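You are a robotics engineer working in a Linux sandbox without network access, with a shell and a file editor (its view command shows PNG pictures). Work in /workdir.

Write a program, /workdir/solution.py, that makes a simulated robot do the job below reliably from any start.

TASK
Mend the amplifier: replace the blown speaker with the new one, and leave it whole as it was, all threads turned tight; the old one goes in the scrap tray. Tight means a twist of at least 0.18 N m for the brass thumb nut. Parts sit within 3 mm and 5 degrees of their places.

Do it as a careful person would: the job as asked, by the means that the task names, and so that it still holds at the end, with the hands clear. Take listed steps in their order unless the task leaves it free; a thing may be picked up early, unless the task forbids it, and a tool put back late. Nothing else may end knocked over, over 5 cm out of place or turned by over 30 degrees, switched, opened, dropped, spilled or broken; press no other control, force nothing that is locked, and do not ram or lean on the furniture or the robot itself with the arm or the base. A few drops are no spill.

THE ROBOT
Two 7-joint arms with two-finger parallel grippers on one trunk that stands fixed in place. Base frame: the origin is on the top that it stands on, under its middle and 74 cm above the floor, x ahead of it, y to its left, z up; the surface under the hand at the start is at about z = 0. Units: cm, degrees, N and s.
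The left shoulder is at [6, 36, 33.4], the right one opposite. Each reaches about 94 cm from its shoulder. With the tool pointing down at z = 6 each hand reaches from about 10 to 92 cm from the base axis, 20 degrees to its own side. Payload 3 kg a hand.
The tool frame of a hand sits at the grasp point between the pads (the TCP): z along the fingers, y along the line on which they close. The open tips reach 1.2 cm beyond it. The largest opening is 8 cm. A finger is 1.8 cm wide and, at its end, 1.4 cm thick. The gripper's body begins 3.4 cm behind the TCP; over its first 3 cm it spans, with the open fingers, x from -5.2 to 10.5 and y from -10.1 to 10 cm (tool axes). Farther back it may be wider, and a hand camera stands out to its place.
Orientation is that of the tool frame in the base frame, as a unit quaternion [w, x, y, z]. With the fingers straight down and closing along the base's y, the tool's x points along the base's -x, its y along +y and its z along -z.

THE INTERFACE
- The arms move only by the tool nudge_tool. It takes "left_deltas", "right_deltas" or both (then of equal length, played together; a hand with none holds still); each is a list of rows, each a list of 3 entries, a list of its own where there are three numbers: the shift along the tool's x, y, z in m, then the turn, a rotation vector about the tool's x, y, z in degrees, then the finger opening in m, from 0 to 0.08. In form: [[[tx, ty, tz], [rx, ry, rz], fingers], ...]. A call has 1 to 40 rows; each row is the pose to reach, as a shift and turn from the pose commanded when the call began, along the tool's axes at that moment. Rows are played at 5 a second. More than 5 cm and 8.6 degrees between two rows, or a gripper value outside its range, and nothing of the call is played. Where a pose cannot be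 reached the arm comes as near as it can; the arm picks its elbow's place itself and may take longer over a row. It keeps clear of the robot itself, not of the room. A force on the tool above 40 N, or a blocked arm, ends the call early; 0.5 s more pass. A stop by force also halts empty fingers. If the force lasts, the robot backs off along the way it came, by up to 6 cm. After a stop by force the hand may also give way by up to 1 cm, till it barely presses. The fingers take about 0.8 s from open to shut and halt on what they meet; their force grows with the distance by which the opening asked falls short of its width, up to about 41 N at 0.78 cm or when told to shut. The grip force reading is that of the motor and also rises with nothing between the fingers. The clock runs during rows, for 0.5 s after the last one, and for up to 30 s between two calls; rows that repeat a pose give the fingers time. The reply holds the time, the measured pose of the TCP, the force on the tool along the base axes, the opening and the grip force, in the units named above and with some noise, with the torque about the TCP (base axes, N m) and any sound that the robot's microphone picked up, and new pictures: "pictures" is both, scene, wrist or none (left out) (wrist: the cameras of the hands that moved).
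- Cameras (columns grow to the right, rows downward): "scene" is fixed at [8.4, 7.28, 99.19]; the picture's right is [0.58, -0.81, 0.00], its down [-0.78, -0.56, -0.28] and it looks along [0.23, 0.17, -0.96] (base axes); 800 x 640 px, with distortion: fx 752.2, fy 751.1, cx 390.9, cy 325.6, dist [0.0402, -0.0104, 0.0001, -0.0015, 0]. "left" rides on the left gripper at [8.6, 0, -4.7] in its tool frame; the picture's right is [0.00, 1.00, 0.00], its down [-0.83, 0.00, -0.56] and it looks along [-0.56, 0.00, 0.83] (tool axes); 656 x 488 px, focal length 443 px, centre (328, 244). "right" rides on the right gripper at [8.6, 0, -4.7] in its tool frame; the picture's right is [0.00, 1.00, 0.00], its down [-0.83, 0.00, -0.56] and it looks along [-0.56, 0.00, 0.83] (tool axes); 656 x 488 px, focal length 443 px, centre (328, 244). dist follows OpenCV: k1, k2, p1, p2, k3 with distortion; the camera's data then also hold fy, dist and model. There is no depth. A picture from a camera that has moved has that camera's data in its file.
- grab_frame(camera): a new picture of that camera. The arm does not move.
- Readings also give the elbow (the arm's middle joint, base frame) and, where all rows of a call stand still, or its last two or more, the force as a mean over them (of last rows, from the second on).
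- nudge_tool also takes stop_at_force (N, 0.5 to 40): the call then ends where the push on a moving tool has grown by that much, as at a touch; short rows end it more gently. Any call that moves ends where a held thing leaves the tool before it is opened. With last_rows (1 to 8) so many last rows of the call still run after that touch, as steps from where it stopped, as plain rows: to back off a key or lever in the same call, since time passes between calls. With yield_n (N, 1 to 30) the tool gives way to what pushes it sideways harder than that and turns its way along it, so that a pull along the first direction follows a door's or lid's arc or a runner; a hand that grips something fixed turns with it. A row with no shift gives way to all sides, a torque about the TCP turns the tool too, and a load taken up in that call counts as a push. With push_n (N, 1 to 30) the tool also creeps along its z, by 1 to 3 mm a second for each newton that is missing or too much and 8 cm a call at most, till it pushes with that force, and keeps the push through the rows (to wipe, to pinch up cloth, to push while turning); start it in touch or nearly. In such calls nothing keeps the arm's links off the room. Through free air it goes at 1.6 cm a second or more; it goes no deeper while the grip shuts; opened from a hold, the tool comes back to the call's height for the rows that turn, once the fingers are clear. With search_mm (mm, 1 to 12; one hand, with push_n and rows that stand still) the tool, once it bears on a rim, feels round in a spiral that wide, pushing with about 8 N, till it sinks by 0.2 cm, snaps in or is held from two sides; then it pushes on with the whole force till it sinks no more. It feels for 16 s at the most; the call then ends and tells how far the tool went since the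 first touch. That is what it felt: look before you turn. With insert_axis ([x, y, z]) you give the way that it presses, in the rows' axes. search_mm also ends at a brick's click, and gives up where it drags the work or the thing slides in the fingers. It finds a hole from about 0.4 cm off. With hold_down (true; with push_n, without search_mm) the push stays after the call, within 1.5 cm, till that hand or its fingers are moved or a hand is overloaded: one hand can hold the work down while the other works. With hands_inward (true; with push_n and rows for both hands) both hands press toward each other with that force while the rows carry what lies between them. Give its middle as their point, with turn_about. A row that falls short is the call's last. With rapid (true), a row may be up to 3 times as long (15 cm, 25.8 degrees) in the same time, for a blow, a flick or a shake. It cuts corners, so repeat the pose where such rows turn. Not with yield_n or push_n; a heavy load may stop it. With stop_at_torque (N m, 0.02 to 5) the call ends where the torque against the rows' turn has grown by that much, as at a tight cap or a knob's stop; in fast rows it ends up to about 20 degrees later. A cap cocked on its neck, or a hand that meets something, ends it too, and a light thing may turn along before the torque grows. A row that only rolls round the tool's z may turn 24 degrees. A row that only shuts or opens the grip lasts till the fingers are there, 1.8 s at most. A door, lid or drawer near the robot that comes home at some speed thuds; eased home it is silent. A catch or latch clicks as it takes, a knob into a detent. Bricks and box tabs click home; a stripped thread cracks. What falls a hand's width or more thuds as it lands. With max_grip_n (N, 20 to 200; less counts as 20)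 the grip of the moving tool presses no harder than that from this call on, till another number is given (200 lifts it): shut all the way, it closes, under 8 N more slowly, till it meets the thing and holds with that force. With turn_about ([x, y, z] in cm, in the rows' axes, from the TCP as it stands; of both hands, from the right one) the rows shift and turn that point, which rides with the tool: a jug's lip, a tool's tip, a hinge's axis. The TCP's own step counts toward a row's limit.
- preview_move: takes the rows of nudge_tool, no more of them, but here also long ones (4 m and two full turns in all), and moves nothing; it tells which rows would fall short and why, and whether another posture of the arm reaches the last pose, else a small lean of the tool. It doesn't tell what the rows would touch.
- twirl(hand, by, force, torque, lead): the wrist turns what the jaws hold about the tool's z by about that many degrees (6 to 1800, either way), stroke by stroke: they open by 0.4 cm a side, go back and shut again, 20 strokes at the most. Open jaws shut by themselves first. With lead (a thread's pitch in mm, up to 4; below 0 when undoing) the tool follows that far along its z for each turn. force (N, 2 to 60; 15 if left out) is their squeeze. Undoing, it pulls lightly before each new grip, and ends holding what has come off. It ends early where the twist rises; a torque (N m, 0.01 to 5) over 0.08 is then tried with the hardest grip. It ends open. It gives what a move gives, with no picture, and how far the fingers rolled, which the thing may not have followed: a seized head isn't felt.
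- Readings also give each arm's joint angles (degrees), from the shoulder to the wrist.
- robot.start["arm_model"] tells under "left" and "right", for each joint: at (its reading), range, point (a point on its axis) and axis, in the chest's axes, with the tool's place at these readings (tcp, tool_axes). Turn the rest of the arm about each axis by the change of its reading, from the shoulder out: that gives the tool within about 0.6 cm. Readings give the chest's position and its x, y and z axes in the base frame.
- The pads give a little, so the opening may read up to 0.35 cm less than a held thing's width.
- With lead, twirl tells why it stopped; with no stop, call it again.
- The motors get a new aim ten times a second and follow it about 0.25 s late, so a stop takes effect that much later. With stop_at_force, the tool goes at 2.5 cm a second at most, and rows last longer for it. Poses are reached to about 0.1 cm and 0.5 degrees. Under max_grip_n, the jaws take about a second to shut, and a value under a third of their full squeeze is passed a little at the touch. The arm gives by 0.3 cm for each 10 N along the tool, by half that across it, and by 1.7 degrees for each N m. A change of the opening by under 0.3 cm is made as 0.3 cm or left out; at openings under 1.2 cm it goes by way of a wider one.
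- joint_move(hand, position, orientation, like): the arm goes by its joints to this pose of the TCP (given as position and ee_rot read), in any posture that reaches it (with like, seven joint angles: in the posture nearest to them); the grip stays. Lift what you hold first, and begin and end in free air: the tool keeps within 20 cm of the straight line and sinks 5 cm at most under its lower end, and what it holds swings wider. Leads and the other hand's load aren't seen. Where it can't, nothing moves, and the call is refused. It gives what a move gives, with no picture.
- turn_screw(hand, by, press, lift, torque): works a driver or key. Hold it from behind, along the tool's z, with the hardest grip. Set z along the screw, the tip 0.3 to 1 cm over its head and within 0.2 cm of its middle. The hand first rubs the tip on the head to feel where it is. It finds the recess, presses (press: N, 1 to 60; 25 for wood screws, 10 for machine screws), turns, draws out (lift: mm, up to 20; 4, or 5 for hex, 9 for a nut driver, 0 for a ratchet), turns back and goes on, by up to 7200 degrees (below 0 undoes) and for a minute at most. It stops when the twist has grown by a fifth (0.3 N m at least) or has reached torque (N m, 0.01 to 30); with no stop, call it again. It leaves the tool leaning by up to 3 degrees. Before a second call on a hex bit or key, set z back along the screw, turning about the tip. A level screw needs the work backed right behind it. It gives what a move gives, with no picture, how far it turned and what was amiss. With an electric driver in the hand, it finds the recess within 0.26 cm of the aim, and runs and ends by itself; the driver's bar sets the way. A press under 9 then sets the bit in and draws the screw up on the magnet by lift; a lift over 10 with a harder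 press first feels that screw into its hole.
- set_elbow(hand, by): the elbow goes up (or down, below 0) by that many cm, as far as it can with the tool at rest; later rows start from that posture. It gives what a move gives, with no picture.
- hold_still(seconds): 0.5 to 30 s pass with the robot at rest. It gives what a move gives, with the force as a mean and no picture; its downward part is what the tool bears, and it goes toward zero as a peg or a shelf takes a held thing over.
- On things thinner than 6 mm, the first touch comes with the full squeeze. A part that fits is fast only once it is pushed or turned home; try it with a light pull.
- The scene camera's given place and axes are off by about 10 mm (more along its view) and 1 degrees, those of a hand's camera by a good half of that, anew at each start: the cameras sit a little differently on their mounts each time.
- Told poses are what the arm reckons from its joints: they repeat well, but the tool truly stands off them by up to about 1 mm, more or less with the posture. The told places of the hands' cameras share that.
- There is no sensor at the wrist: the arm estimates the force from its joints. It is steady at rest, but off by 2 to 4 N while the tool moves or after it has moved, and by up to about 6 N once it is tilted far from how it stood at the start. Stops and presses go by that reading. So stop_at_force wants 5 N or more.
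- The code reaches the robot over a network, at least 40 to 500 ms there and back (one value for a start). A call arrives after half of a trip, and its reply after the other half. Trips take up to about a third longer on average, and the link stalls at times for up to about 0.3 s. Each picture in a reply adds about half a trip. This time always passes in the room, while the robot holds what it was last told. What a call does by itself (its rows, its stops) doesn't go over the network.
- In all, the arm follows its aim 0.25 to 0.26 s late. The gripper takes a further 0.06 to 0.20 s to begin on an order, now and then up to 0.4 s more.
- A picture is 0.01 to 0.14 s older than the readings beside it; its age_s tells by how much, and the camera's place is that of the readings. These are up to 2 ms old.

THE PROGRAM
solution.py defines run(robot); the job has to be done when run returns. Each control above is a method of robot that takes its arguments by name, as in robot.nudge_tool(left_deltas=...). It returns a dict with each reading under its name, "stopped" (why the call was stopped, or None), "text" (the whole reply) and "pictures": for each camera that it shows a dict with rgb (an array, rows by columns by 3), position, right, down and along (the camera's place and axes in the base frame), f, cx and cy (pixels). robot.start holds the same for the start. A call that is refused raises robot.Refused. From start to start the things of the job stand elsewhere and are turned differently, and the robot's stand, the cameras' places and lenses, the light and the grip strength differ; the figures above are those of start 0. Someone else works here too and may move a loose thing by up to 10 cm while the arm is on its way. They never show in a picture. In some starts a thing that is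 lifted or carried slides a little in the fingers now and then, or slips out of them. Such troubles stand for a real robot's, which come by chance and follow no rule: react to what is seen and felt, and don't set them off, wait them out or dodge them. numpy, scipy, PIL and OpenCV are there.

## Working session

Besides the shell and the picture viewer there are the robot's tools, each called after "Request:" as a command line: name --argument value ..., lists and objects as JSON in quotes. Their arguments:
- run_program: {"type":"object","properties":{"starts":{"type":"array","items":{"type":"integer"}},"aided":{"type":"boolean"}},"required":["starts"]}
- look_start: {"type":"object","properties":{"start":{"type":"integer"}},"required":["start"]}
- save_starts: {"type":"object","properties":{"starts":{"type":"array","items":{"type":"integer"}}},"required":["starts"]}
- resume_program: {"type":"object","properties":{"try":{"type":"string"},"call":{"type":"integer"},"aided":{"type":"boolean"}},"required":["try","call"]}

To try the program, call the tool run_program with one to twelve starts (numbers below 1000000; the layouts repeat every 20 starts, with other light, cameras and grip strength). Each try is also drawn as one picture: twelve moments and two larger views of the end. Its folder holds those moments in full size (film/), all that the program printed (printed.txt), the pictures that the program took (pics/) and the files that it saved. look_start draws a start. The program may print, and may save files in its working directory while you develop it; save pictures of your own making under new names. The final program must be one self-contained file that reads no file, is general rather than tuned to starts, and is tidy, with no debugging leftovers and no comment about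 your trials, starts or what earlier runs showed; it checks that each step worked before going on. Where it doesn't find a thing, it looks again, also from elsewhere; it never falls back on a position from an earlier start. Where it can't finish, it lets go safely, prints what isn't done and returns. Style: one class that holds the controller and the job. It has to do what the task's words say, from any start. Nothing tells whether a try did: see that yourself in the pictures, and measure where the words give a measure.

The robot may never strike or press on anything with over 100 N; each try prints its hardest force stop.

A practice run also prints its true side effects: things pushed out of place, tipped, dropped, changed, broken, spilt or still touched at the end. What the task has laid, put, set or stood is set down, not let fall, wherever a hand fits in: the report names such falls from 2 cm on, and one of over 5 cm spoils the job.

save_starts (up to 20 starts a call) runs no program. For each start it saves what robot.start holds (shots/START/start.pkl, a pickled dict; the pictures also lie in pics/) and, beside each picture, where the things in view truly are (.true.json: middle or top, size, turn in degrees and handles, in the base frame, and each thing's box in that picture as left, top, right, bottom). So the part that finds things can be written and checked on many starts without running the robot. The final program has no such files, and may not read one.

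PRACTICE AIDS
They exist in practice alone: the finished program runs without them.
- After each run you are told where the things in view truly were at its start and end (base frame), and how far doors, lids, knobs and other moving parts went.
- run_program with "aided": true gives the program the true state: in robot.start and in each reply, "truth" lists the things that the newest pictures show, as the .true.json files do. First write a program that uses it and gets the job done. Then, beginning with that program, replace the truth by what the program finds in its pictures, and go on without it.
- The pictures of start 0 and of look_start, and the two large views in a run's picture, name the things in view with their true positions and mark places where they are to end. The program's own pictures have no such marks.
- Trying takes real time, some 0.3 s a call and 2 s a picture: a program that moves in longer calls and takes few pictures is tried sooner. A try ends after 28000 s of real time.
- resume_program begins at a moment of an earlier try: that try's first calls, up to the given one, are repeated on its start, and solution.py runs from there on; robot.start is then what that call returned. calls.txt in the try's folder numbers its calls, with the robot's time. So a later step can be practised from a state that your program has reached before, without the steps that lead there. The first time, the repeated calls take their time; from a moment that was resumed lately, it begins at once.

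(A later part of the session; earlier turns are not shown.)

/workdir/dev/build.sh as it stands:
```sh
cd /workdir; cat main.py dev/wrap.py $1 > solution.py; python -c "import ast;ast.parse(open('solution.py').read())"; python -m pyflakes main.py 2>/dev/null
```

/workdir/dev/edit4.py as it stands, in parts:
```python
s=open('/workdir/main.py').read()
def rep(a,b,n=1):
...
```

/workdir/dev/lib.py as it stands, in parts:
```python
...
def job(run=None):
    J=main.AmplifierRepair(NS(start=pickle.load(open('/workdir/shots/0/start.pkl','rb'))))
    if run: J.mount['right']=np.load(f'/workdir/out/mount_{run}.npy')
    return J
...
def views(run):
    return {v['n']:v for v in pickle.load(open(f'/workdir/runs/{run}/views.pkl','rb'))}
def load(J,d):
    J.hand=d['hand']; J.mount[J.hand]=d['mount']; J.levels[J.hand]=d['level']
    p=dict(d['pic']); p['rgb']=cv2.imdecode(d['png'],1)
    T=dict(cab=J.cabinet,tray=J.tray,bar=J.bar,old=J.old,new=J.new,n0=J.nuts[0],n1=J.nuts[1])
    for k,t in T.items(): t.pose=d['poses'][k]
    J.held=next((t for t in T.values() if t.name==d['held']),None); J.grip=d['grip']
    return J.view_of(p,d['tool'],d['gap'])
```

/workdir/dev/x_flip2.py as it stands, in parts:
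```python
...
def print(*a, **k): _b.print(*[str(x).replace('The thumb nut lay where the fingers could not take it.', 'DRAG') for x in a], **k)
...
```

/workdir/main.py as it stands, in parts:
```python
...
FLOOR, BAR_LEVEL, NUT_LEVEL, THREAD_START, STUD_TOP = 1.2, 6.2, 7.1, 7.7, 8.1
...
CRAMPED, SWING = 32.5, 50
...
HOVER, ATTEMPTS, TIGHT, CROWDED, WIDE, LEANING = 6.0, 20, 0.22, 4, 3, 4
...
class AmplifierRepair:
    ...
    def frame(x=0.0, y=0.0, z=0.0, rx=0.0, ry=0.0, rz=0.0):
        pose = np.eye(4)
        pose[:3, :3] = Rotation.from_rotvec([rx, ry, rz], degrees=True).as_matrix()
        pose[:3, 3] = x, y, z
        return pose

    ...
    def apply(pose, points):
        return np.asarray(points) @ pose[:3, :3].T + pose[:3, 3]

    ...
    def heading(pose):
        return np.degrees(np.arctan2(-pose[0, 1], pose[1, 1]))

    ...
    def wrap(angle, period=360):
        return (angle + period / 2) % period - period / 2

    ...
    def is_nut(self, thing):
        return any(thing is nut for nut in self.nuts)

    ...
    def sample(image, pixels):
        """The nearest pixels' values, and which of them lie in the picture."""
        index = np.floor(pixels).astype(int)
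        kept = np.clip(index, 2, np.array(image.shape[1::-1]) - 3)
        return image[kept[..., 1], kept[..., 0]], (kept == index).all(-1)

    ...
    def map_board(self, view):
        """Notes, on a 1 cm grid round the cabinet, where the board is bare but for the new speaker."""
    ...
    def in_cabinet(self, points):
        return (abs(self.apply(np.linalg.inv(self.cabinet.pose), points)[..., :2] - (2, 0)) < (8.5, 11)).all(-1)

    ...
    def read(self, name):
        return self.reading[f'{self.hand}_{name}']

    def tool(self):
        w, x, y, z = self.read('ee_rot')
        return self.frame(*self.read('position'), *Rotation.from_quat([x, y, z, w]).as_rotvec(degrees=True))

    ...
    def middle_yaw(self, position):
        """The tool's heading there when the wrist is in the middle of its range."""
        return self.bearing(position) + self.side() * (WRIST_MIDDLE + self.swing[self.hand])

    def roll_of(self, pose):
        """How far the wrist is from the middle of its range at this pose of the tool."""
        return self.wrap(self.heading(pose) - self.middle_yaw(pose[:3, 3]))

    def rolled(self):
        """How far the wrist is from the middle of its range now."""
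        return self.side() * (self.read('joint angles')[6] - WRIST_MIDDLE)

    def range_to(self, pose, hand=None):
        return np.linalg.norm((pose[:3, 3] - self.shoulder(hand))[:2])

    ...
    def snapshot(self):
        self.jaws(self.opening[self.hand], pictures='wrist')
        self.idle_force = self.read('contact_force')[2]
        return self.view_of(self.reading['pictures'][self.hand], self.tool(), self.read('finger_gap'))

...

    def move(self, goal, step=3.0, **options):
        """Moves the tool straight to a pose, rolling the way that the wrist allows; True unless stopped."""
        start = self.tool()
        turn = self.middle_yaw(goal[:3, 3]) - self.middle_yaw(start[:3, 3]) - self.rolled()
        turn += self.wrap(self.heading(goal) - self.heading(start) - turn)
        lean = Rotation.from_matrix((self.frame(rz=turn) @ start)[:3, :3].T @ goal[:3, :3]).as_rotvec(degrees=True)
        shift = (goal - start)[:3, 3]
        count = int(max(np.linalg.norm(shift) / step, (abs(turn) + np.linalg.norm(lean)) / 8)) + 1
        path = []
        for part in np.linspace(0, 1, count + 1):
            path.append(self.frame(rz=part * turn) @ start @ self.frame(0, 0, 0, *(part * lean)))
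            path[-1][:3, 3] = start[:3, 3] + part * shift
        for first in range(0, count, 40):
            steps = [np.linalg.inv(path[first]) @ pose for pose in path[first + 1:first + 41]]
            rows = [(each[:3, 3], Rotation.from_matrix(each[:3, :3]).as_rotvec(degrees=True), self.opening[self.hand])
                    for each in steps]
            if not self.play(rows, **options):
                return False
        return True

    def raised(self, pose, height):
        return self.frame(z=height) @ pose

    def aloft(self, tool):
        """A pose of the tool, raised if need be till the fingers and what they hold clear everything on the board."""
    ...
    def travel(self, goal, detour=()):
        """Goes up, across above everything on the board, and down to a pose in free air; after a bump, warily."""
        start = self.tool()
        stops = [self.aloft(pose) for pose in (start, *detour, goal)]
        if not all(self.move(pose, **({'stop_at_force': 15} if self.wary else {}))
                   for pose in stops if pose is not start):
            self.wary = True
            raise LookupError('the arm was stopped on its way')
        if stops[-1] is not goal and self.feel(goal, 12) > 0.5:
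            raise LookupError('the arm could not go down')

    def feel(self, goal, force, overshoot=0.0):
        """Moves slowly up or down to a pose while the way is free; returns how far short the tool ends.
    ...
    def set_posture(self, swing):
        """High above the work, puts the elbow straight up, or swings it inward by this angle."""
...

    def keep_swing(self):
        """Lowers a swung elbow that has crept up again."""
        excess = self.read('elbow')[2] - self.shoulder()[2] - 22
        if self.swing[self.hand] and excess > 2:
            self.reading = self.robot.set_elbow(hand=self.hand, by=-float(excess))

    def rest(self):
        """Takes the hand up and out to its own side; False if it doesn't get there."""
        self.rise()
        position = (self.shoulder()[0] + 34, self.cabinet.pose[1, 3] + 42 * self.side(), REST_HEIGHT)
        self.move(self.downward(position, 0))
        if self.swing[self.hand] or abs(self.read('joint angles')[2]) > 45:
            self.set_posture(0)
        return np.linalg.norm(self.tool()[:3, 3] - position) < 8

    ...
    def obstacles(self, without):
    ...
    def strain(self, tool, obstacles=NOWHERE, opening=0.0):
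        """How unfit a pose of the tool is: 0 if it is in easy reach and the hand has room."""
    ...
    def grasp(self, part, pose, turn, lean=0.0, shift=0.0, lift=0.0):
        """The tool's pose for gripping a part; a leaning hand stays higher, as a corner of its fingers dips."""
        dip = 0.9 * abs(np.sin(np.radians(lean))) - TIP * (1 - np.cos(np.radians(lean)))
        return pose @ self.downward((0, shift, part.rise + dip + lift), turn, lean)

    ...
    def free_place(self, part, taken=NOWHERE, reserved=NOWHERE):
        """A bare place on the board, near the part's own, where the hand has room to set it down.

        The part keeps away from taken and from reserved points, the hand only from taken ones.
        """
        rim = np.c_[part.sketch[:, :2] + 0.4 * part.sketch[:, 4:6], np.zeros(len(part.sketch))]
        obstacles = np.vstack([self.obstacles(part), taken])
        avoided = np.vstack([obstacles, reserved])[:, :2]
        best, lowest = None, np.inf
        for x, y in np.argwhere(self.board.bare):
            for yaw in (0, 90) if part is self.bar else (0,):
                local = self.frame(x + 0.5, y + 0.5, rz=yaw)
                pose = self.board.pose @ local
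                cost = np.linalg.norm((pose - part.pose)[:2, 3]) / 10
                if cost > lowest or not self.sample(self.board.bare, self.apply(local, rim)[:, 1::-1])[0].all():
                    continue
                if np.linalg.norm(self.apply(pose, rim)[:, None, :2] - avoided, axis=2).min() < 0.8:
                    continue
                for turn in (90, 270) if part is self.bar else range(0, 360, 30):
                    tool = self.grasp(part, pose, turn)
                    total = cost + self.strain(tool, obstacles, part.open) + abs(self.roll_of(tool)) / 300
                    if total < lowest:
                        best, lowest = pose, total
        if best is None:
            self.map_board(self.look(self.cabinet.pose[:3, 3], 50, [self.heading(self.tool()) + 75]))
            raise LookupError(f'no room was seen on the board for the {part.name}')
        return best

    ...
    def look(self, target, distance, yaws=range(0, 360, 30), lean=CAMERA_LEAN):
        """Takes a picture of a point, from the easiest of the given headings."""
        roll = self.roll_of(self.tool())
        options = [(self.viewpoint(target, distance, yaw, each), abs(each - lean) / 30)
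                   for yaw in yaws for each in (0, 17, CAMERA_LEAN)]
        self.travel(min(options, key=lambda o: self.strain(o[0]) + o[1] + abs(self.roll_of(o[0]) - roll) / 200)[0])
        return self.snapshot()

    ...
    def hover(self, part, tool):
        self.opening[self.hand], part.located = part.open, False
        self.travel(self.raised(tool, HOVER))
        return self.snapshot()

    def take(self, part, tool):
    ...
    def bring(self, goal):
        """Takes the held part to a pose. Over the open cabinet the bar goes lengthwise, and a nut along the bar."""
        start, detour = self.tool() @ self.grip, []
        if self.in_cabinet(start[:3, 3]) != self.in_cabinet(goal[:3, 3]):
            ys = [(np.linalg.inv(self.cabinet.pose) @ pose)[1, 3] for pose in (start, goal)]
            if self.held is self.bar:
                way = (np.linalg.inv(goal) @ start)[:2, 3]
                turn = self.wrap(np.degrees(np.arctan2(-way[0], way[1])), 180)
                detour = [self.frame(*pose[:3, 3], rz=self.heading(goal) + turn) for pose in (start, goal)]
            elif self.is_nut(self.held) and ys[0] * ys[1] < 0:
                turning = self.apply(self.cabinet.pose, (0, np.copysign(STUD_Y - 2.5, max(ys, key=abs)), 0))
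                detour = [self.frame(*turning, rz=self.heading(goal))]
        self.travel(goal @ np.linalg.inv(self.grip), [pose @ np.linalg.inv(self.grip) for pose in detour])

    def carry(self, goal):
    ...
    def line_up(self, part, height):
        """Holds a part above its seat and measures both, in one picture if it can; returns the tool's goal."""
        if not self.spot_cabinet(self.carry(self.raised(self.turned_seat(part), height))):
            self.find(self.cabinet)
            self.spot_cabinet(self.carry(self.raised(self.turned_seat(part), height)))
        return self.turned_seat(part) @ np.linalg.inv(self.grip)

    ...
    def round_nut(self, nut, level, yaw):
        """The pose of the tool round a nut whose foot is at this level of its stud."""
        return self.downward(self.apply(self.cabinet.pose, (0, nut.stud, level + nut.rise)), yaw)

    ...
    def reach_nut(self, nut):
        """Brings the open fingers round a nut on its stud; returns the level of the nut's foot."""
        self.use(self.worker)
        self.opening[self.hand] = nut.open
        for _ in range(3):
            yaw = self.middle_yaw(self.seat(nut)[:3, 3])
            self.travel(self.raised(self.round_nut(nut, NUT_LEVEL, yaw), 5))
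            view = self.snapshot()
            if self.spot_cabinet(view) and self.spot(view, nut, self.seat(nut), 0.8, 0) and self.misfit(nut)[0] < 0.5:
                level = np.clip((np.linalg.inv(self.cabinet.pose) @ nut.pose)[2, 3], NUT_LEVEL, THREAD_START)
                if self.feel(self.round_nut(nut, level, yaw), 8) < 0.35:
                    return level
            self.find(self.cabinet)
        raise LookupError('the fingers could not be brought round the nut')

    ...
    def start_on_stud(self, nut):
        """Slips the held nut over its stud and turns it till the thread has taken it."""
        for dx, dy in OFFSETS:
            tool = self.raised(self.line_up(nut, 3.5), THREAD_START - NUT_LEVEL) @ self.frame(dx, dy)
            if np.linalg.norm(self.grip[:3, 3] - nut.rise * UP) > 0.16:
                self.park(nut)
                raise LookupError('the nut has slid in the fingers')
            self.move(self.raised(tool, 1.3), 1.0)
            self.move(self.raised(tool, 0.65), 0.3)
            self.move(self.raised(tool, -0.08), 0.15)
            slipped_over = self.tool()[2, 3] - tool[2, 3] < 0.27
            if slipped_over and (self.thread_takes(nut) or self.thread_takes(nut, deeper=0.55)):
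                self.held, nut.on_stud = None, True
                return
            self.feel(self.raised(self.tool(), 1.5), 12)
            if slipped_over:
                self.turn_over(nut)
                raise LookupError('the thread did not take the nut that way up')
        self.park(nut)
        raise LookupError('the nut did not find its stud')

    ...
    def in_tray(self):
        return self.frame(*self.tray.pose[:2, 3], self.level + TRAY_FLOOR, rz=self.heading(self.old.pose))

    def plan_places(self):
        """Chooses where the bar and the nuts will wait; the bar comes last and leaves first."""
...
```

View /workdir/runs/045_start102/film.png

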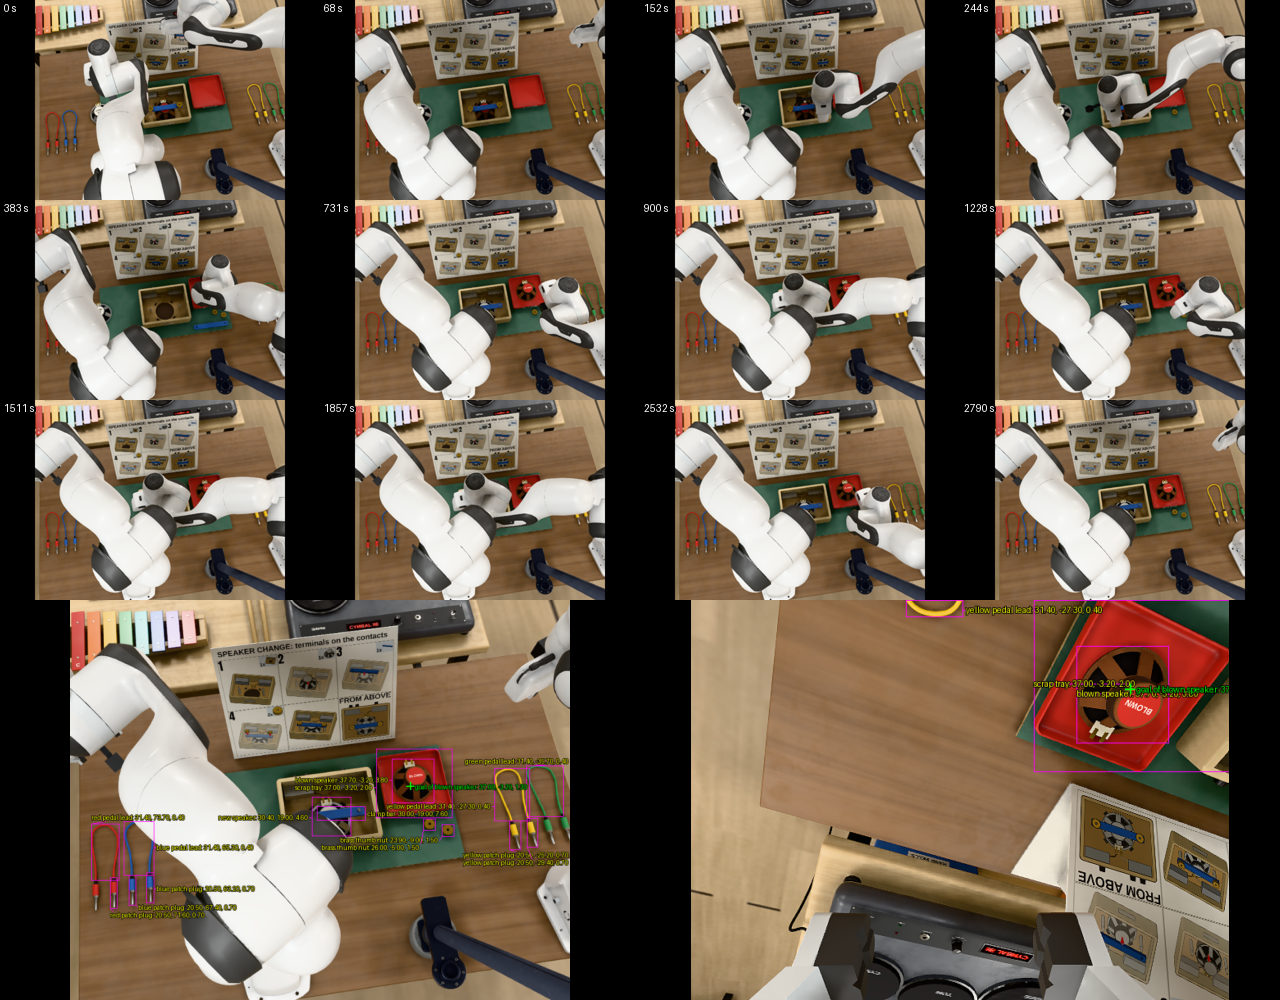

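```bash
cd /workdir; python - <<'E'
import glob,re
import numpy as np
for d in sorted(glob.glob('runs/04[05]_*')+glob.glob('runs/03[0-9]_*')):
    try: L=open(d+'/log.txt').read().split('\n')
    except: continue
    rows=[]
    for l in L:
        m=re.match(r'(\d+) t=\S+ r .* p=\[(.*?)\] F.* j=\[(.*?)\] el=\[(.*?)\]',l)
        if m: rows.append((int(m[1]),np.array(eval(m[2])),np.array(eval(m[3]))))
    out=[];last=-99
    for i,(n,p,j) in enumerate(rows):
        if p[2]<2.6 and n-last>6 and len(out)<3:
            last=n
            nxt=[r for r in rows[i:i+12] if r[1][1]>10]
            pre=[r for r in rows[max(0,i-8):i] if r[1][1]>10]
            out.append('(%.0f,%.0f) r%.1f j3 %s>%s'%(p[0],p[1],np.hypot(p[0]-6,p[1]+36),pre[-1][2][2] if pre else '-',nxt[0][2][2] if nxt else '-'))
    if len(out)==3: print(d[5:],' | '.join(out))
E
```

```text
030_start9 (26,-5) r36.8 j3 49>33 | (24,-9) r32.3 j3 58>119 | (20,-2) r36.8 j3 121>117
031_start12 (26,-4) r37.7 j3 46>31 | (20,-1) r37.8 j3 78>75 | (20,-1) r37.7 j3 ->18
031_start4 (26,-4) r37.7 j3 50>32 | (20,-1) r37.8 j3 138>123 | (20,-1) r37.7 j3 ->132
031_start9 (24,-1) r39.5 j3 ->- | (26,-4) r37.6 j3 ->36 | (24,-8) r33.2 j3 60>38
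032_start12 (26,-5) r36.8 j3 46>31 | (24,-9) r32.4 j3 56>121 | (20,-2) r36.7 j3 123>119
032_start30 (26,-5) r36.9 j3 50>34 | (24,-9) r32.4 j3 57>36 | (20,-2) r36.9 j3 34>32
032_start38 (24,-9) r32.2 j3 56>120 | (20,-2) r36.7 j3 122>119 | (20,-2) r36.7 j3 ->130
032_start39 (26,-4) r37.8 j3 46>30 | (24,-8) r33.3 j3 54>35 | (20,-1) r37.6 j3 34>31
032_start4 (20,-1) r37.7 j3 124>35 | (20,-1) r37.7 j3 ->36 | (24,-8) r33.0 j3 37>48
032_start40 (26,-5) r36.8 j3 47>32 | (24,-9) r32.4 j3 56>121 | (20,-2) r36.9 j3 122>35
032_start41 (26,-5) r36.8 j3 44>30 | (24,-9) r32.5 j3 54>73 | (20,-2) r36.9 j3 70>64
032_start42 (26,-5) r36.9 j3 47>32 | (24,-9) r32.4 j3 54>37 | (20,-2) r36.7 j3 35>34
032_start43 (26,-4) r37.7 j3 45>29 | (24,-8) r33.2 j3 55>33 | (20,-1) r37.8 j3 32>28
032_start9 (26,-5) r36.8 j3 50>33 | (24,-9) r32.3 j3 58>119 | (20,-2) r36.6 j3 122>117
033_start2 (26,-4) r37.7 j3 45>- | (26,-4) r37.9 j3 ->- | (25,-0) r40.7 j3 ->-
033_start21 (26,-4) r37.7 j3 50>- | (26,-4) r37.7 j3 ->45 | (26,-4) r37.7 j3 ->-
033_start39 (26,-4) r37.6 j3 46>- | (26,-4) r37.7 j3 ->- | (20,-3) r35.3 j3 ->-
035_start2 (26,-4) r37.7 j3 45>- | (26,-4) r37.7 j3 ->- | (26,-4) r37.8 j3 ->-
035_start39 (26,-4) r37.8 j3 49>- | (26,-4) r37.8 j3 ->- | (26,-4) r37.8 j3 ->-
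035_start4 (26,-4) r37.7 j3 45>- | (26,-4) r37.8 j3 ->- | (26,-4) r37.8 j3 ->-
036_start2 (26,-4) r37.8 j3 45>- | (26,-4) r37.9 j3 ->- | (26,-4) r37.8 j3 ->-
036_start39 (26,-4) r37.7 j3 45>- | (26,-4) r37.7 j3 ->- | (26,-4) r37.9 j3 ->-
036_start4 (26,-4) r37.7 j3 45>- | (26,-4) r37.6 j3 ->- | (26,-4) r37.8 j3 ->-
037_start21 (26,-5) r36.9 j3 46>- | (26,-5) r36.9 j3 ->- | (26,-5) r36.9 j3 ->-
037_start39 (26,-4) r37.7 j3 47>- | (26,-4) r37.7 j3 ->- | (26,-4) r37.8 j3 ->-
039_start21 (26,-4) r37.8 j3 48>- | (26,-4) r37.9 j3 ->- | (26,-4) r37.7 j3 ->-
039_start39 (26,-5) r36.8 j3 ->- | (26,-5) r37.0 j3 ->- | (26,-5) r36.9 j3 ->-
045_start101 (26,-4) r37.8 j3 44>29 | (24,-8) r33.3 j3 52>120 | (20,-1) r37.9 j3 121>121
045_start102 (26,-5) r36.8 j3 41>28 | (24,-9) r32.4 j3 52>121 | (20,-2) r36.9 j3 121>119
045_start107 (26,-4) r37.7 j3 44>29 | (24,-8) r33.3 j3 46>116 | (20,-1) r37.9 j3 117>115
045_start44 (26,-5) r36.8 j3 44>30 | (24,-9) r32.4 j3 52>121 | (20,-2) r36.7 j3 121>35
045_start45 (26,-4) r37.9 j3 42>27 | (24,-8) r33.3 j3 47>38 | (20,-1) r37.7 j3 30>28
045_start46 (26,-5) r36.8 j3 43>30 | (24,-9) r32.5 j3 54>120 | (20,-2) r36.8 j3 121>121
```

```bash
cd /workdir; cat dev/lib.py; cat dev/t_plan.py; cat dev/kin.py | head -60
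```

```text
import sys, pickle, time; sys.path.insert(0,'/workdir')
import numpy as np, cv2
from types import SimpleNamespace as NS
from scipy.spatial.transform import Rotation as Rot
import main
np.set_printoptions(precision=2,suppress=True,linewidth=200)
def job(run=None):
    J=main.AmplifierRepair(NS(start=pickle.load(open('/workdir/shots/0/start.pkl','rb'))))
    if run: J.mount['right']=np.load(f'/workdir/out/mount_{run}.npy')
    return J
def view(J,run,n):
    p=pickle.load(open(f'/workdir/runs/{run}/v_{n}.pkl','rb')); q=p['q']
    T=np.eye(4); T[:3,:3]=Rot.from_quat([*q[1:],q[0]]).as_matrix(); T[:3,3]=p['tcp']
    v=J.view_of(p,T,p.get('gap',8)); v.truth=p.get('truth'); return v
def show(J,T):
    e=Rot.from_matrix(T[:3,:3]).as_euler('xyz',degrees=True)
    return '%s %s'%(T[:3,3],e.round(1))
def draw(J,v,fits,thing=None,sc=1):
    im=np.clip(v.image,0,255).astype(np.uint8)
    if thing is not None: im[J.unhidden(v,thing)==0]//=2
    im=cv2.resize(im,None,fx=sc,fy=sc,interpolation=cv2.INTER_CUBIC)
    for th,T,*o in fits:
        P,cl=J.edge_points(v,th,o[0] if o else th.outline,T)
        for u in J.project(v,J.apply(T,P[cl]))*sc-0.5:
            if abs(u).max()<1e4: cv2.circle(im,(int(u[0]*16),int(u[1]*16)),20,(255,0,255),-1,cv2.LINE_AA,4)
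    return im
def sheet(ims,cols,f='/workdir/out/a.jpg',sc=0.8):
    ims=[cv2.resize(i,None,fx=sc,fy=sc,interpolation=cv2.INTER_AREA) for i in ims]
    while len(ims)%cols: ims.append(0*ims[0])
    cv2.imwrite(f,np.vstack([np.hstack(ims[i:i+cols]) for i in range(0,len(ims),cols)])[...,::-1],[1,92])
def views(run):
    return {v['n']:v for v in pickle.load(open(f'/workdir/runs/{run}/views.pkl','rb'))}
def load(J,d):
    J.hand=d['hand']; J.mount[J.hand]=d['mount']; J.levels[J.hand]=d['level']
    p=dict(d['pic']); p['rgb']=cv2.imdecode(d['png'],1)
    T=dict(cab=J.cabinet,tray=J.tray,bar=J.bar,old=J.old,new=J.new,n0=J.nuts[0],n1=J.nuts[1])
    for k,t in T.items(): t.pose=d['poses'][k]
    J.held=next((t for t in T.values() if t.name==d['held']),None); J.grip=d['grip']
    return J.view_of(p,d['tool'],d['gap'])
import sys; sys.path.insert(0,'/workdir/dev')
from lib import *
ims=[]
for run in sys.argv[1:]:
    J=job(); V=views(run); ns=sorted(V)
    k=next(i for i,n in enumerate(ns) if V[n]['poses']['bar'] is not None)
    J.worker='right'
    load(J,V[ns[k]]); poses={t:getattr(J,t).pose for t in ('cabinet','tray','new','old','bar')}; np_=[n.pose for n in J.nuts]
    v=load(J,V[ns[8]])
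    for t,p in poses.items(): getattr(J,t).pose=p
    for n,p in zip(J.nuts,np_): n.pose=p
    J.map_board(v); t=time.time(); J.plan_places()
    print(run,round(time.time()-t,1),[(p.place.pose[:2,3].round(1).tolist(),round(J.heading(p.place.tool)),round(J.strain(p.place.tool,J.obstacles(p),p.open),2)) for p in (J.bar,*J.nuts)])
    ims.append(draw(J,v,[(p,p.place.pose) for p in (J.bar,*J.nuts)]+[(J.tray,J.tray.pose)]))
sheet(ims,2,sc=1)
import pickle,numpy as np
from scipy.spatial.transform import Rotation as R
from scipy.optimize import least_squares
S=pickle.load(open('/workdir/shots/0/start.pkl','rb'))
def fk(h,q):
    m=S['arm_model'][h]; T=np.eye(4); pts=[]
    for a,p,at,x in zip(m['axis'],m['point'],m['at'],q):
        pts.append(T[:3,:3]@p+T[:3,3]+S['chest position'])
        r=R.from_rotvec(np.array(a)/np.linalg.norm(a)*(x-at),degrees=True).as_matrix(); G=np.eye(4); G[:3,:3]=r; G[:3,3]=p-r@p; T=T@G
    E=np.eye(4); E[:3,:3]=np.array(m['tool_axes']).T; E[:3,3]=m['tcp']; E=T@E; E[:3,3]+=S['chest position']
    return E,np.array(pts)
def ik(h,G,q0,fix=None):
    lo,hi=np.array(S['arm_model'][h]['range']).T
    def res(q):
        E,_=fk(h,q); r=[*(E[:3,3]-G[:3,3]),*R.from_matrix(E[:3,:3]@G[:3,:3].T).as_rotvec(degrees=True)/3]
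        return r+[(q[fix[0]]-fix[1])/3] if fix else r
    s=least_squares(res,np.clip(q0,lo+.1,hi-.1),bounds=(lo,hi)); return s.x,np.sqrt(2*s.cost)
def down(x,y,z,yaw):
    G=np.eye(4); G[:3,:3]=(R.from_euler('z',yaw,degrees=True)*R.from_euler('y',180,degrees=True)).as_matrix(); G[:3,3]=x,y,z; return G
if __name__=='__main__':
    np.set_printoptions(precision=0,suppress=True,linewidth=200)
    for P in ((30,19,6.5),(30,19,15.7),(25.6,40.8,5.35),(25.6,40.8,11.35),(25.6,40.8,16),(28.2,42.5,5.35)):
        print(P)
        for sg in (1,-1):
            q=np.array([0,-30,60*sg,160,60*sg,40,-45.])
            for j5 in range(20,165,15):
                q,e=ik('left',down(*P,-45),q,(4,j5*sg)); print('  ',q,round(e,2),fk('left',q)[1][3]) if e<0.5 else None
```

```bash
cd /workdir/dev; cat > t_room.py <<'E'
from lib import *
run=sys.argv[1]
J=job(); V=views(run); ns=sorted(V)
k=next(i for i,n in enumerate(ns) if V[n]['poses']['bar'] is not None)
J.worker='right'
load(J,V[ns[k]]); poses={t:getattr(J,t).pose for t in ('cabinet','tray','new','old','bar')}; np_=[n.pose for n in J.nuts]
v=load(J,V[ns[8]])
for t,p in poses.items(): getattr(J,t).pose=p
for n,p in zip(J.nuts,np_): n.pose=p
J.map_board(v)
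taken = J.apply(J.in_tray(), J.old.body[:, :3])
part=J.nuts[1]; obstacles=np.vstack([J.obstacles(part),taken])
rim = np.c_[part.sketch[:, :2] + 0.4 * part.sketch[:, 4:6], np.zeros(len(part.sketch))]
print('    ',' '.join('%4d'%y for y in range(-11,7)))
for x in range(17,30):
    row=[]
    for y in range(-11,7):
        pose=J.frame(x,y,J.level)
        ok=J.sample(J.board.bare,J.apply(np.linalg.inv(J.board.pose)@pose,rim)[:,1::-1])[0].all()
        c=min(J.strain(J.grasp(part,pose,t),obstacles,part.open) for t in range(0,360,10))
        row.append(('%4.1f'%min(c,99) if ok else '   -'))
    print('%4d'%x,' '.join(row))
t=time.time(); J.plan_places(); print(time.time()-t,[(p.place[:2,3].round(1).tolist(),round(J.heading(p.place)),round(J.range_to(p.place),1)) for p in (J.bar,*J.nuts)])
E
python t_room.py 045_start102; python t_room.py 045_start101 | tail -1
```

```text
      -11  -10   -9   -8   -7   -6   -5   -4   -3   -2   -1    0    1    2    3    4    5    6
  17    -    -    -    -    -    -    -    -    -    -    -    -    -    -    -    -    -    -
  18    -    -    -    -    -    -    -    -    -    -    -    -    -    -    -    -    -    -
  19    -    -    -    -    -    -    -    -    -    -    -    -    -    -    -    -    -    -
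  20    -    -  1.0  0.7  0.4  0.1  0.0  0.0  0.0  0.0  0.0  0.0  0.0  0.3  1.5  1.5  2.8    -
  21    -    -  0.8  0.5  0.2  0.0  0.0  0.0  0.0  0.0  0.0  0.0  0.0  1.5  1.5  2.4    -    -
  22    -    -  0.7  0.4  0.1  0.0  0.0  0.0  0.0  0.0  0.0  0.0  0.0  1.5  2.2    -    -    -
  23    -    -  0.5  0.2  0.0  0.0  0.0  0.0  0.0  0.0  0.0  0.0  0.2  1.5  6.0    -    -    -
  24    -    -  0.3  0.0  0.0  0.0  0.0  0.0  0.5  1.2  1.5  0.7  0.6  3.2 10.9    -    -    -
  25    -    -  0.1  0.0  0.0  0.0  0.0  0.1  1.7  1.7  1.8  2.1  2.1  7.0 15.0    -    -    -
  26    -    -  0.0  0.0  0.0  0.0  0.0  0.1  5.5 10.0  9.4 10.5 15.5 21.8 22.9    -    -    -
  27    -    -    -    -    -    -    -    -    -    -    -    -    -    -    -    -    -    -
  28    -    -    -    -    -    -    -    -    -    -    -    -    -    -    -    -    -    -
  29    -    -    -    -    -    -    -    -    -    -    -    -    -    -    -    -    -    -
1.7694878578186035 [([19.9, -2.0], 0, np.float64(36.7)), ([25.9, -5.0], 0, np.float64(36.8)), ([23.9, -9.0], 0, np.float64(32.4))]
2.0668485164642334 [([20.2, -1.1], 1, np.float64(37.7)), ([26.2, -4.1], 1, np.float64(37.8)), ([24.3, -8.1], 1, np.float64(33.4))]
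```

```bash
cd /workdir; for r in 101 107 44 46; do echo == $r; n=$(grep -m1 "STEP fit_nut" runs/045_start$r/log.txt | awk '{print $NF}'); grep -E "^[0-9]+ t=[0-9.]+ r " runs/045_start$r/log.txt | awk -v n=$n '$1>=n && $1<n+22' | sed -E 's/ t=[0-9.]+ r//; s/ F=.* j=/ j=/; s/\{[^}]*\}//; s/right joints allow[^|]*\|?//' | cut -c1-130; done
```

```text
== 101
253 nudge n=1  p=[29.95, 19.05, 14.22] j=[23, 34, 46, 114, -34, 47, -2] el=[24, -22, 57] 
254 nudge n=10  p=[24.37, -7.99, 12.2] j=[12, -12, 52, 167, 26, 23, -2] el=[3, -30, 65] 
255 nudge n=10  p=[24.3, -7.98, 8.31] j=[-2, 2, 57, 167, -7, 12, 21] el=[12, -29, 65] 
256 nudge n=1  p=[24.3, -7.97, 8.32] j=[-2, 2, 57, 167, -7, 12, 21] el=[12, -29, 65] 
257 nudge n=15  p=[24.3, -7.98, 2.29] j=[23, 19, 19, 158, -63, 7, 63] el=[21, -26, 61] 
258 nudge n=1  p=[24.3, -7.98, 2.3] j=[23, 19, 19, 158, -63, 7, 63] el=[21, -26, 61] 
259 nudge n=7  p=[24.31, -7.99, 5.08] j=[12, 13, 33, 163, -46, 9, 49] el=[18, -29, 63] 
260 nudge n=3  p=[24.24, -7.97, 11.57] j=[1, -14, 65, 166, 34, 23, -7] el=[2, -29, 65] 
261 nudge n=18  p=[29.97, 14.64, 11.49] j=[6, 41, 59, 122, -50, 47, -86] el=[29, -26, 54] 
262 nudge n=4  p=[29.7, 25.71, 12.99] j=[23, 51, 55, 98, -49, 58, -87] el=[29, -19, 50] 
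263 nudge n=1  p=[29.72, 25.69, 13.01] j=[23, 51, 55, 98, -49, 58, -87] el=[29, -19, 50] 
264 nudge n=2  p=[29.81, 25.75, 11.2] j=[24, 53, 54, 98, -50, 56, -87] el=[29, -18, 49] 
265 nudge n=3  p=[29.87, 25.84, 10.66] j=[25, 53, 53, 98, -50, 56, -87] el=[29, -18, 48] 
266 nudge n=6  p=[29.84, 25.83, 10.3] j=[25, 53, 53, 98, -51, 56, -86] el=[29, -18, 48] 
267 nudge n=4  p=[29.79, 25.8, 11.33] j=[24, 52, 53, 98, -50, 56, -87] el=[29, -18, 49] 
268 nudge n=1  p=[29.78, 25.81, 12.78] j=[24, 51, 54, 98, -49, 58, -87] el=[28, -19, 50] 
269 nudge n=1  p=[29.75, 25.82, 12.77] j=[24, 51, 54, 98, -49, 58, -87] el=[28, -19, 50] 
270 nudge n=2  p=[30.02, 25.83, 11.24] j=[25, 52, 53, 98, -50, 56, -87] el=[29, -18, 49] 
271 nudge n=3  p=[29.88, 25.82, 10.55] j=[25, 53, 53, 98, -50, 56, -87] el=[29, -18, 48] 
272 nudge n=5  p=[29.87, 25.75, 10.0] j=[24, 54, 53, 98, -51, 56, -86] el=[29, -18, 48] 
273 nudge n=10  p=[29.87, 25.73, 9.95] j=[47, 40, 24, 100, -22, 44, 79] el=[21, -15, 53] 
274 nudge n=2  p=[29.87, 25.73, 9.95] j=[47, 40, 24, 100, -22, 44, 79] el=[21, -15, 53] 
== 107
255 nudge n=1  p=[29.83, 18.85, 14.19] j=[22, 34, 48, 115, -34, 47, -1] el=[24, -22, 57] 
256 nudge n=10  p=[24.0, -7.88, 12.21] j=[10, -14, 55, 167, 30, 23, -13] el=[2, -30, 65] 
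257 nudge n=10  p=[23.94, -7.97, 8.41] j=[-7, 1, 63, 168, -4, 12, 10] el=[11, -29, 65] 
258 nudge n=1  p=[23.94, -7.98, 8.4] j=[-7, 1, 63, 168, -4, 12, 10] el=[11, -29, 65] 
259 nudge n=16  p=[23.9, -7.96, 2.39] j=[19, 20, 23, 158, -65, 8, 56] el=[22, -27, 61] 
260 nudge n=1  p=[23.91, -7.97, 2.4] j=[19, 20, 23, 158, -65, 8, 56] el=[22, -27, 61] 
261 nudge n=7  p=[23.89, -8.01, 5.14] j=[9, 13, 36, 163, -48, 10, 42] el=[19, -29, 63] 
262 nudge n=3  p=[23.88, -8.01, 11.68] j=[0, -16, 67, 166, 36, 25, -17] el=[1, -28, 65] 
263 nudge n=17  p=[29.87, 14.57, 11.63] j=[6, 41, 60, 122, -51, 48, -86] el=[29, -27, 54] 
264 nudge n=4  p=[29.92, 25.59, 13.05] j=[23, 51, 55, 98, -49, 58, -88] el=[29, -19, 50] 
265 nudge n=1  p=[29.87, 25.57, 13.04] j=[23, 51, 55, 99, -49, 58, -87] el=[29, -19, 50] 
266 nudge n=2  p=[29.84, 25.65, 11.33] j=[24, 52, 54, 98, -50, 56, -87] el=[29, -19, 49] 
267 nudge n=3  p=[29.85, 25.68, 10.7] j=[24, 53, 53, 98, -50, 56, -87] el=[29, -18, 49] 
268 nudge n=5  p=[29.88, 25.64, 10.12] j=[25, 53, 53, 98, -51, 56, -86] el=[29, -18, 48] 
269 nudge n=10  p=[29.86, 25.63, 10.06] j=[46, 40, 26, 100, -24, 45, 80] el=[22, -15, 53] 
270 nudge n=2  p=[29.86, 25.63, 10.06] j=[46, 40, 26, 100, -24, 45, 80] el=[22, -15, 53] 
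271 nudge n=1  p=[29.86, 25.63, 10.06] j=[46, 40, 26, 100, -24, 45, 80] el=[22, -15, 53] 
272 nudge n=13  p=[29.84, 25.69, 9.95] j=[19, 61, 62, 97, -62, 62, -162] el=[32, -20, 45] 
273 nudge n=1  p=[29.85, 25.68, 10.04] j=[19, 61, 62, 97, -61, 62, -162] el=[32, -20, 45] 
274 nudge n=14  p=[29.89, 25.65, 9.99] j=[27, 51, 49, 98, -47, 53, -62] el=[28, -18, 49]  stopped in row 8 (right hand): the torqu
275 nudge n=1  p=[29.88, 25.65, 9.99] j=[27, 51, 49, 98, -47, 53, -62] el=[28, -18, 49] 
276 nudge n=3  p=[29.84, 25.63, 13.96] j=[25, 48, 52, 99, -44, 56, -64] el=[28, -19, 51] 
== 44
240 nudge n=1  p=[30.13, 19.02, 14.25] j=[29, 30, 39, 115, -27, 44, -6] el=[22, -21, 57] 
241 nudge n=10  p=[23.86, -9.05, 12.18] j=[18, -14, 45, 169, 25, 22, -60] el=[2, -31, 66] 
242 nudge n=10  p=[23.96, -9.03, 8.41] j=[8, -1, 50, 169, 5, 12, -47] el=[10, -29, 65] 
243 nudge n=1  p=[23.96, -9.03, 8.4] j=[8, -1, 50, 169, 5, 12, -47] el=[10, -29, 65] 
244 nudge n=16  p=[24.14, -9.06, 2.4] j=[30, 17, 12, 161, -58, 5, 0] el=[20, -26, 61] 
245 nudge n=1  p=[24.13, -9.06, 2.4] j=[30, 17, 12, 161, -58, 5, 0] el=[20, -26, 61] 
246 nudge n=7  p=[24.14, -9.13, 5.2] j=[17, 10, 28, 165, -40, 8, -15] el=[17, -29, 63] 
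247 nudge n=3  p=[24.03, -9.11, 11.57] j=[11, -13, 53, 168, 28, 22, -62] el=[3, -30, 65] 
248 nudge n=11  p=[30.2, 14.91, 11.72] j=[15, 33, 49, 123, -40, 41, -92] el=[25, -24, 57] 
249 nudge n=4  p=[30.14, 25.87, 12.97] j=[30, 45, 45, 98, -39, 53, -92] el=[26, -18, 51] 
250 nudge n=1  p=[30.15, 25.84, 13.0] j=[30, 45, 45, 99, -39, 53, -92] el=[26, -18, 52] 
251 nudge n=2  p=[29.99, 25.89, 11.35] j=[31, 47, 44, 98, -40, 52, -91] el=[26, -17, 51] 
252 nudge n=3  p=[30.13, 25.79, 10.74] j=[31, 47, 44, 98, -41, 52, -92] el=[26, -17, 51] 
253 nudge n=6  p=[30.11, 25.82, 10.09] j=[32, 48, 43, 98, -41, 51, -91] el=[26, -17, 50] 
254 nudge n=10  p=[30.02, 25.83, 10.06] j=[57, 38, 13, 100, -12, 43, 73] el=[18, -13, 53] 
255 nudge n=2  p=[30.02, 25.83, 10.06] j=[58, 38, 13, 100, -12, 43, 73] el=[18, -13, 53] 
256 nudge n=2  p=[30.02, 25.83, 10.06] j=[58, 38, 12, 100, -12, 43, 73] el=[18, -13, 53] 
257 nudge n=2  p=[30.02, 25.82, 10.06] j=[58, 38, 12, 100, -12, 43, 73] el=[18, -13, 53] 
258 nudge n=1  p=[30.02, 25.83, 10.06] j=[58, 38, 12, 100, -12, 43, 73] el=[18, -13, 53] 
259 nudge n=13  p=[30.07, 25.8, 9.94] j=[24, 54, 53, 97, -52, 56, -158] el=[29, -18, 48] 
260 nudge n=1  p=[30.0, 25.94, 10.02] j=[24, 55, 54, 97, -52, 57, -159] el=[29, -18, 48] 
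261 nudge n=14  p=[29.97, 25.84, 9.9] j=[61, 38, 9, 100, -8, 43, 88] el=[18, -13, 53] 
== 46
246 nudge n=1  p=[29.86, 19.0, 14.25] j=[21, 35, 48, 114, -36, 48, -1] el=[25, -22, 56] 
247 nudge n=10  p=[24.4, -9.07, 12.23] j=[8, -16, 56, 168, 34, 24, -8] el=[1, -30, 65] 
248 nudge n=10  p=[24.24, -9.06, 8.37] j=[-12, -1, 69, 169, 4, 12, 13] el=[10, -29, 65] 
249 nudge n=1  p=[24.23, -9.05, 8.37] j=[-12, -1, 69, 169, 4, 12, 13] el=[10, -29, 65] 
250 nudge n=15  p=[24.31, -9.23, 2.32] j=[15, 20, 24, 159, -70, 9, 68] el=[22, -28, 61] 
251 nudge n=1  p=[24.29, -9.22, 2.32] j=[15, 20, 24, 159, -70, 9, 68] el=[22, -28, 61] 
252 nudge n=7  p=[24.28, -9.2, 5.14] j=[5, 12, 37, 164, -51, 10, 52] el=[19, -30, 63] 
253 nudge n=3  p=[24.28, -9.24, 11.47] j=[20, -11, 42, 169, 21, 20, 1] el=[4, -31, 66] 
254 nudge n=18  p=[29.95, 14.75, 11.6] j=[19, 31, 45, 123, -35, 39, -96] el=[24, -24, 58] 
255 nudge n=4  p=[29.75, 25.83, 12.99] j=[33, 43, 42, 100, -36, 51, -94] el=[25, -17, 52] 
256 nudge n=1  p=[29.78, 25.79, 13.0] j=[33, 43, 42, 100, -36, 51, -94] el=[25, -17, 52] 
257 nudge n=2  p=[29.92, 25.85, 11.26] j=[34, 45, 41, 99, -37, 50, -93] el=[25, -17, 52] 
258 nudge n=3  p=[29.85, 25.7, 10.56] j=[34, 45, 40, 100, -37, 49, -93] el=[25, -17, 51] 
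259 nudge n=5  p=[29.96, 25.78, 10.0] j=[34, 46, 40, 99, -38, 49, -93] el=[25, -16, 51] 
260 nudge n=10  p=[29.68, 25.75, 9.92] j=[62, 37, 8, 101, -7, 42, 70] el=[17, -13, 54] 
261 nudge n=2  p=[29.68, 25.75, 9.92] j=[62, 37, 8, 101, -7, 42, 70] el=[17, -13, 54] 
262 nudge n=2  p=[29.68, 25.75, 9.92] j=[62, 37, 8, 101, -7, 42, 70] el=[17, -13, 54] 
263 nudge n=2  p=[29.69, 25.75, 9.92] j=[62, 37, 8, 101, -7, 42, 70] el=[17, -13, 54] 
264 nudge n=2  p=[29.69, 25.74, 9.92] j=[62, 37, 8, 101, -7, 42, 70] el=[17, -13, 54] 
265 nudge n=1  p=[29.69, 25.75, 9.92] j=[62, 37, 8, 101, -7, 42, 70] el=[17, -13, 54] 
266 nudge n=13  p=[29.94, 25.84, 9.81] j=[27, 52, 50, 98, -48, 54, -157] el=[28, -18, 49] 
267 nudge n=1  p=[29.85, 25.8, 10.02] j=[27, 52, 50, 98, -48, 54, -157] el=[28, -18, 49] 
```

```bash
cd /workdir; cat > dev/ed.py <<'E'
s=open('/workdir/main.py').read()
def rep(a,b):
    global s
    assert s.count(a)==1,(s.count(a),a)
    s=s.replace(a,b)
def between(a,b,new):
    global s
    assert s.count(a)==1,(s.count(a),a)
    i=s.index(a); j=s.index(b,i+len(a)); s=s[:i]+new+s[j:]
def save():
    open('/workdir/main.py','w').write(s)
    for k,l in enumerate(s.split('\n')):
        if len(l)>120: print('long',k+1)
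E
cat > dev/edit5.py <<'E'
from ed import *
between("    def move(self, goal, step=3.0, **options):","        for first in range(0, count, 40):",'''    def leg(self, start, roll, goal, step):
        """The poses on the straight way to a goal, turning the way that the wrist allows from its roll at the start."""
        turn = self.middle_yaw(goal[:3, 3]) - self.middle_yaw(start[:3, 3]) - roll
        turn += self.wrap(self.heading(goal) - self.heading(start) - turn)
        lean = Rotation.from_matrix((self.frame(rz=turn) @ start)[:3, :3].T @ goal[:3, :3]).as_rotvec(degrees=True)
        shift = (goal - start)[:3, 3]
        count = int(max(np.linalg.norm(shift) / step, (abs(turn) + np.linalg.norm(lean)) / 8)) + 1
        for part in np.arange(1, count + 1) / count:
            pose = self.frame(rz=part * turn) @ start @ self.frame(0, 0, 0, *(part * lean))
            pose[:3, 3] = start[:3, 3] + part * shift
            yield pose

    def move(self, goal, step=3.0, via=(), **options):
        """Moves the tool to a pose, by so many cm a row; True unless stopped."""
        path, roll = [self.tool()], self.rolled()
        for pose in (*via, goal):
            path += self.leg(path[-1], roll, pose, step)
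            roll = self.roll_of(pose)
''')
rep("for first in range(0, count, 40):","for first in range(0, len(path) - 1, 40):")
between("        start = self.tool()\n        stops = [self.aloft","            self.wary = True",'''        start, options = self.tool(), {'stop_at_force': 15} if self.wary else {}
        up, *via, over = (self.aloft(pose) for pose in (start, *detour, goal))
        if not ((up is start or self.move(up, **options)) and self.move(over, 4.0 if via else 3.0, via, **options)):
''')
rep("if stops[-1] is not goal and","if over is not goal and")
rep('''        if self.swing[self.hand] or abs(self.read('joint angles')[2]) > 45:
            self.set_posture(0)
        return np''','''        self.set_posture(0)
        return np''')
rep('''    def keep_swing(self):''','''    def reach(self, goal):
        """Takes the empty hand to a pose, anew if the shoulder has twisted round, and returns a picture."""
        self.travel(goal)
        if abs(self.read('joint angles')[2]) > 80 and not self.swing[self.hand]:
            self.set_posture(0)
            self.travel(goal)
        return self.snapshot()

    def keep_swing(self):''')
rep('''        self.travel(self.raised(tool, HOVER))
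        return self.snapshot()
''','''        return self.reach(self.raised(tool, HOVER))
''')
rep('''            self.travel(self.raised(self.round_nut(nut, NUT_LEVEL, yaw), 5))
            view = self.snapshot()
''','''            view = self.reach(self.raised(self.round_nut(nut, NUT_LEVEL, yaw), 5))
''')
rep('''        self.travel(min(options, key=lambda o: self.strain(o[0]) + o[1] + abs(self.roll_of(o[0]) - roll) / 200)[0])
''','''        self.travel(min(options, key=lambda o: self.strain(o[0]) + o[1] + abs(self.roll_of(o[0]) - roll) / 200)[0])
''')
rep("cost = np.linalg.norm((pose - part.pose)[:2, 3]) / 10\n","cost = np.linalg.norm((pose - part.pose)[:2, 3]) / 10 + max(0, CRAMPED + 4 - self.range_to(pose)) / 3\n")
between("            ys = [(np.linalg.inv(self.cabinet.pose) @ pose)","        self.travel(goal @ np.linalg.inv(self.grip), [pose",'''            if self.held is self.bar:
                way = (np.linalg.inv(goal) @ start)[:2, 3]
                turn = self.wrap(np.degrees(np.arctan2(-way[0], way[1])), 180)
                detour = [self.frame(*pose[:3, 3], rz=self.heading(goal) + turn) for pose in (start, goal)]
            elif self.is_nut(self.held):
                outside, inside = sorted((start, goal), key=lambda pose: self.in_cabinet(pose[:3, 3]))
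                gate = self.apply(self.cabinet.pose, (0, np.copysign(14, (outside - self.cabinet.pose)[1, 3]), 0))
                detour = [self.frame(*gate, rz=self.heading(inside))]
''')
rep("self.line_up(nut, 3.5)","self.line_up(nut, 2.2)")
rep("self.feel(self.raised(self.tool(), 1.5), 12)","self.feel(self.raised(tool, 1.6), 12)")
save()
E
cd dev; python edit5.py; python t_room.py 045_start102 | tail -1;  python t_room.py 045_start101 | tail -1
cat > tries.py <<'E'
import sys,glob,re,os
for d in sorted(glob.glob('/workdir/runs/%s_*'%sys.argv[1])):
    L=open(d+'/log.txt').read().split('\n'); out=[];mx=0;short=0;cab=[]
    for l in L:
        if '# STEP' in l: out.append([l.split()[2],0])
        elif '# grip' in l: out[-1][1]+=1
        elif '# cab' in l and out[-1][0]=='fit_nut': cab.append(l.split("'")[1])
        m=re.match(r'(\d+) t=\S+ r .* j=\[(.*?)\] el',l)
        if m: mx=max(mx,abs(int(m[2].split(',')[2]))); short+='out of reach' in l
    print(os.path.basename(d),[n for s,n in out if s in('fit_nut','fit_part')][:7],'j3',mx,'short',short,cab[:4])
E
python tries.py 045
```

```text
2.0016655921936035 [([19.9, -2.0], 0, np.float64(36.7)), ([25.9, -5.0], 0, np.float64(36.8)), ([23.9, -9.0], 0, np.float64(32.4))]
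1.7556617259979248 [([20.2, -1.1], 1, np.float64(37.7)), ([26.2, -4.1], 1, np.float64(37.8)), ([24.3, -8.1], 1, np.float64(33.4))]
045_start101 [2, 2, 2, 1] j3 134 short 0 ['0.65/61', '0.63/58', '0.65/61']
045_start102 [2, 1, 2, 14, 14, 14, 14] j3 164 short 1049 ['0.80/62', '0.82/61', '0.77/59', '0.77/59']
045_start107 [2, 2, 1, 1] j3 131 short 0 ['0.56/55', '0.66/55']
045_start44 [2, 1, 1, 1] j3 135 short 0 ['0.62/54', '0.71/56']
045_start45 [2, 1, 1, 1] j3 74 short 1 ['0.69/56', '0.77/61']
045_start46 [2, 1, 1, 1] j3 134 short 0 ['0.65/54', '0.51/48']
```

```bash
cd /workdir/dev; cat > edit6.py <<'E'
from ed import *
rep(" / 10 + max(0, CRAMPED + 4 - self.range_to(pose)) / 3\n"," / 10\n")
between("    def reach(self, goal):","    def keep_swing(self):",'''    def is_twisted(self):
        """Whether the upper arm has turned round, as it may near the shoulder; a loaded arm puts up with more."""
        return not self.swing[self.hand] and abs(self.read('joint angles')[2]) > (80 if self.held is None else 145)

''')
rep('''        return self.reach(self.raised(tool, HOVER))
''','''        self.travel(self.raised(tool, HOVER))
        return self.snapshot()
''')
rep('''            view = self.reach(self.raised(self.round_nut(nut, NUT_LEVEL, yaw), 5))
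''','''            self.travel(self.raised(self.round_nut(nut, NUT_LEVEL, yaw), 5))
            view = self.snapshot()
''')
rep('''        if over is not goal and''','''        if self.is_twisted():
            self.set_posture(0)
            self.move(over, **options)
        if over is not goal and''')
save()
E
python edit6.py; cd ..; sed -n '/def travel/,/def feel/p' main.py; sh dev/build.sh
```

```text
    def travel(self, goal, detour=()):
        """Goes up, across above everything on the board, and down to a pose in free air; after a bump, warily."""
        start, options = self.tool(), {'stop_at_force': 15} if self.wary else {}
        up, *via, over = (self.aloft(pose) for pose in (start, *detour, goal))
        if not ((up is start or self.move(up, **options)) and self.move(over, 4.0 if via else 3.0, via, **options)):
            self.wary = True
            raise LookupError('the arm was stopped on its way')
        if self.is_twisted():
            self.set_posture(0)
            self.move(over, **options)
        if over is not goal and self.feel(goal, 12) > 0.5:
            raise LookupError('the arm could not go down')

    def feel(self, goal, force, overshoot=0.0):
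```

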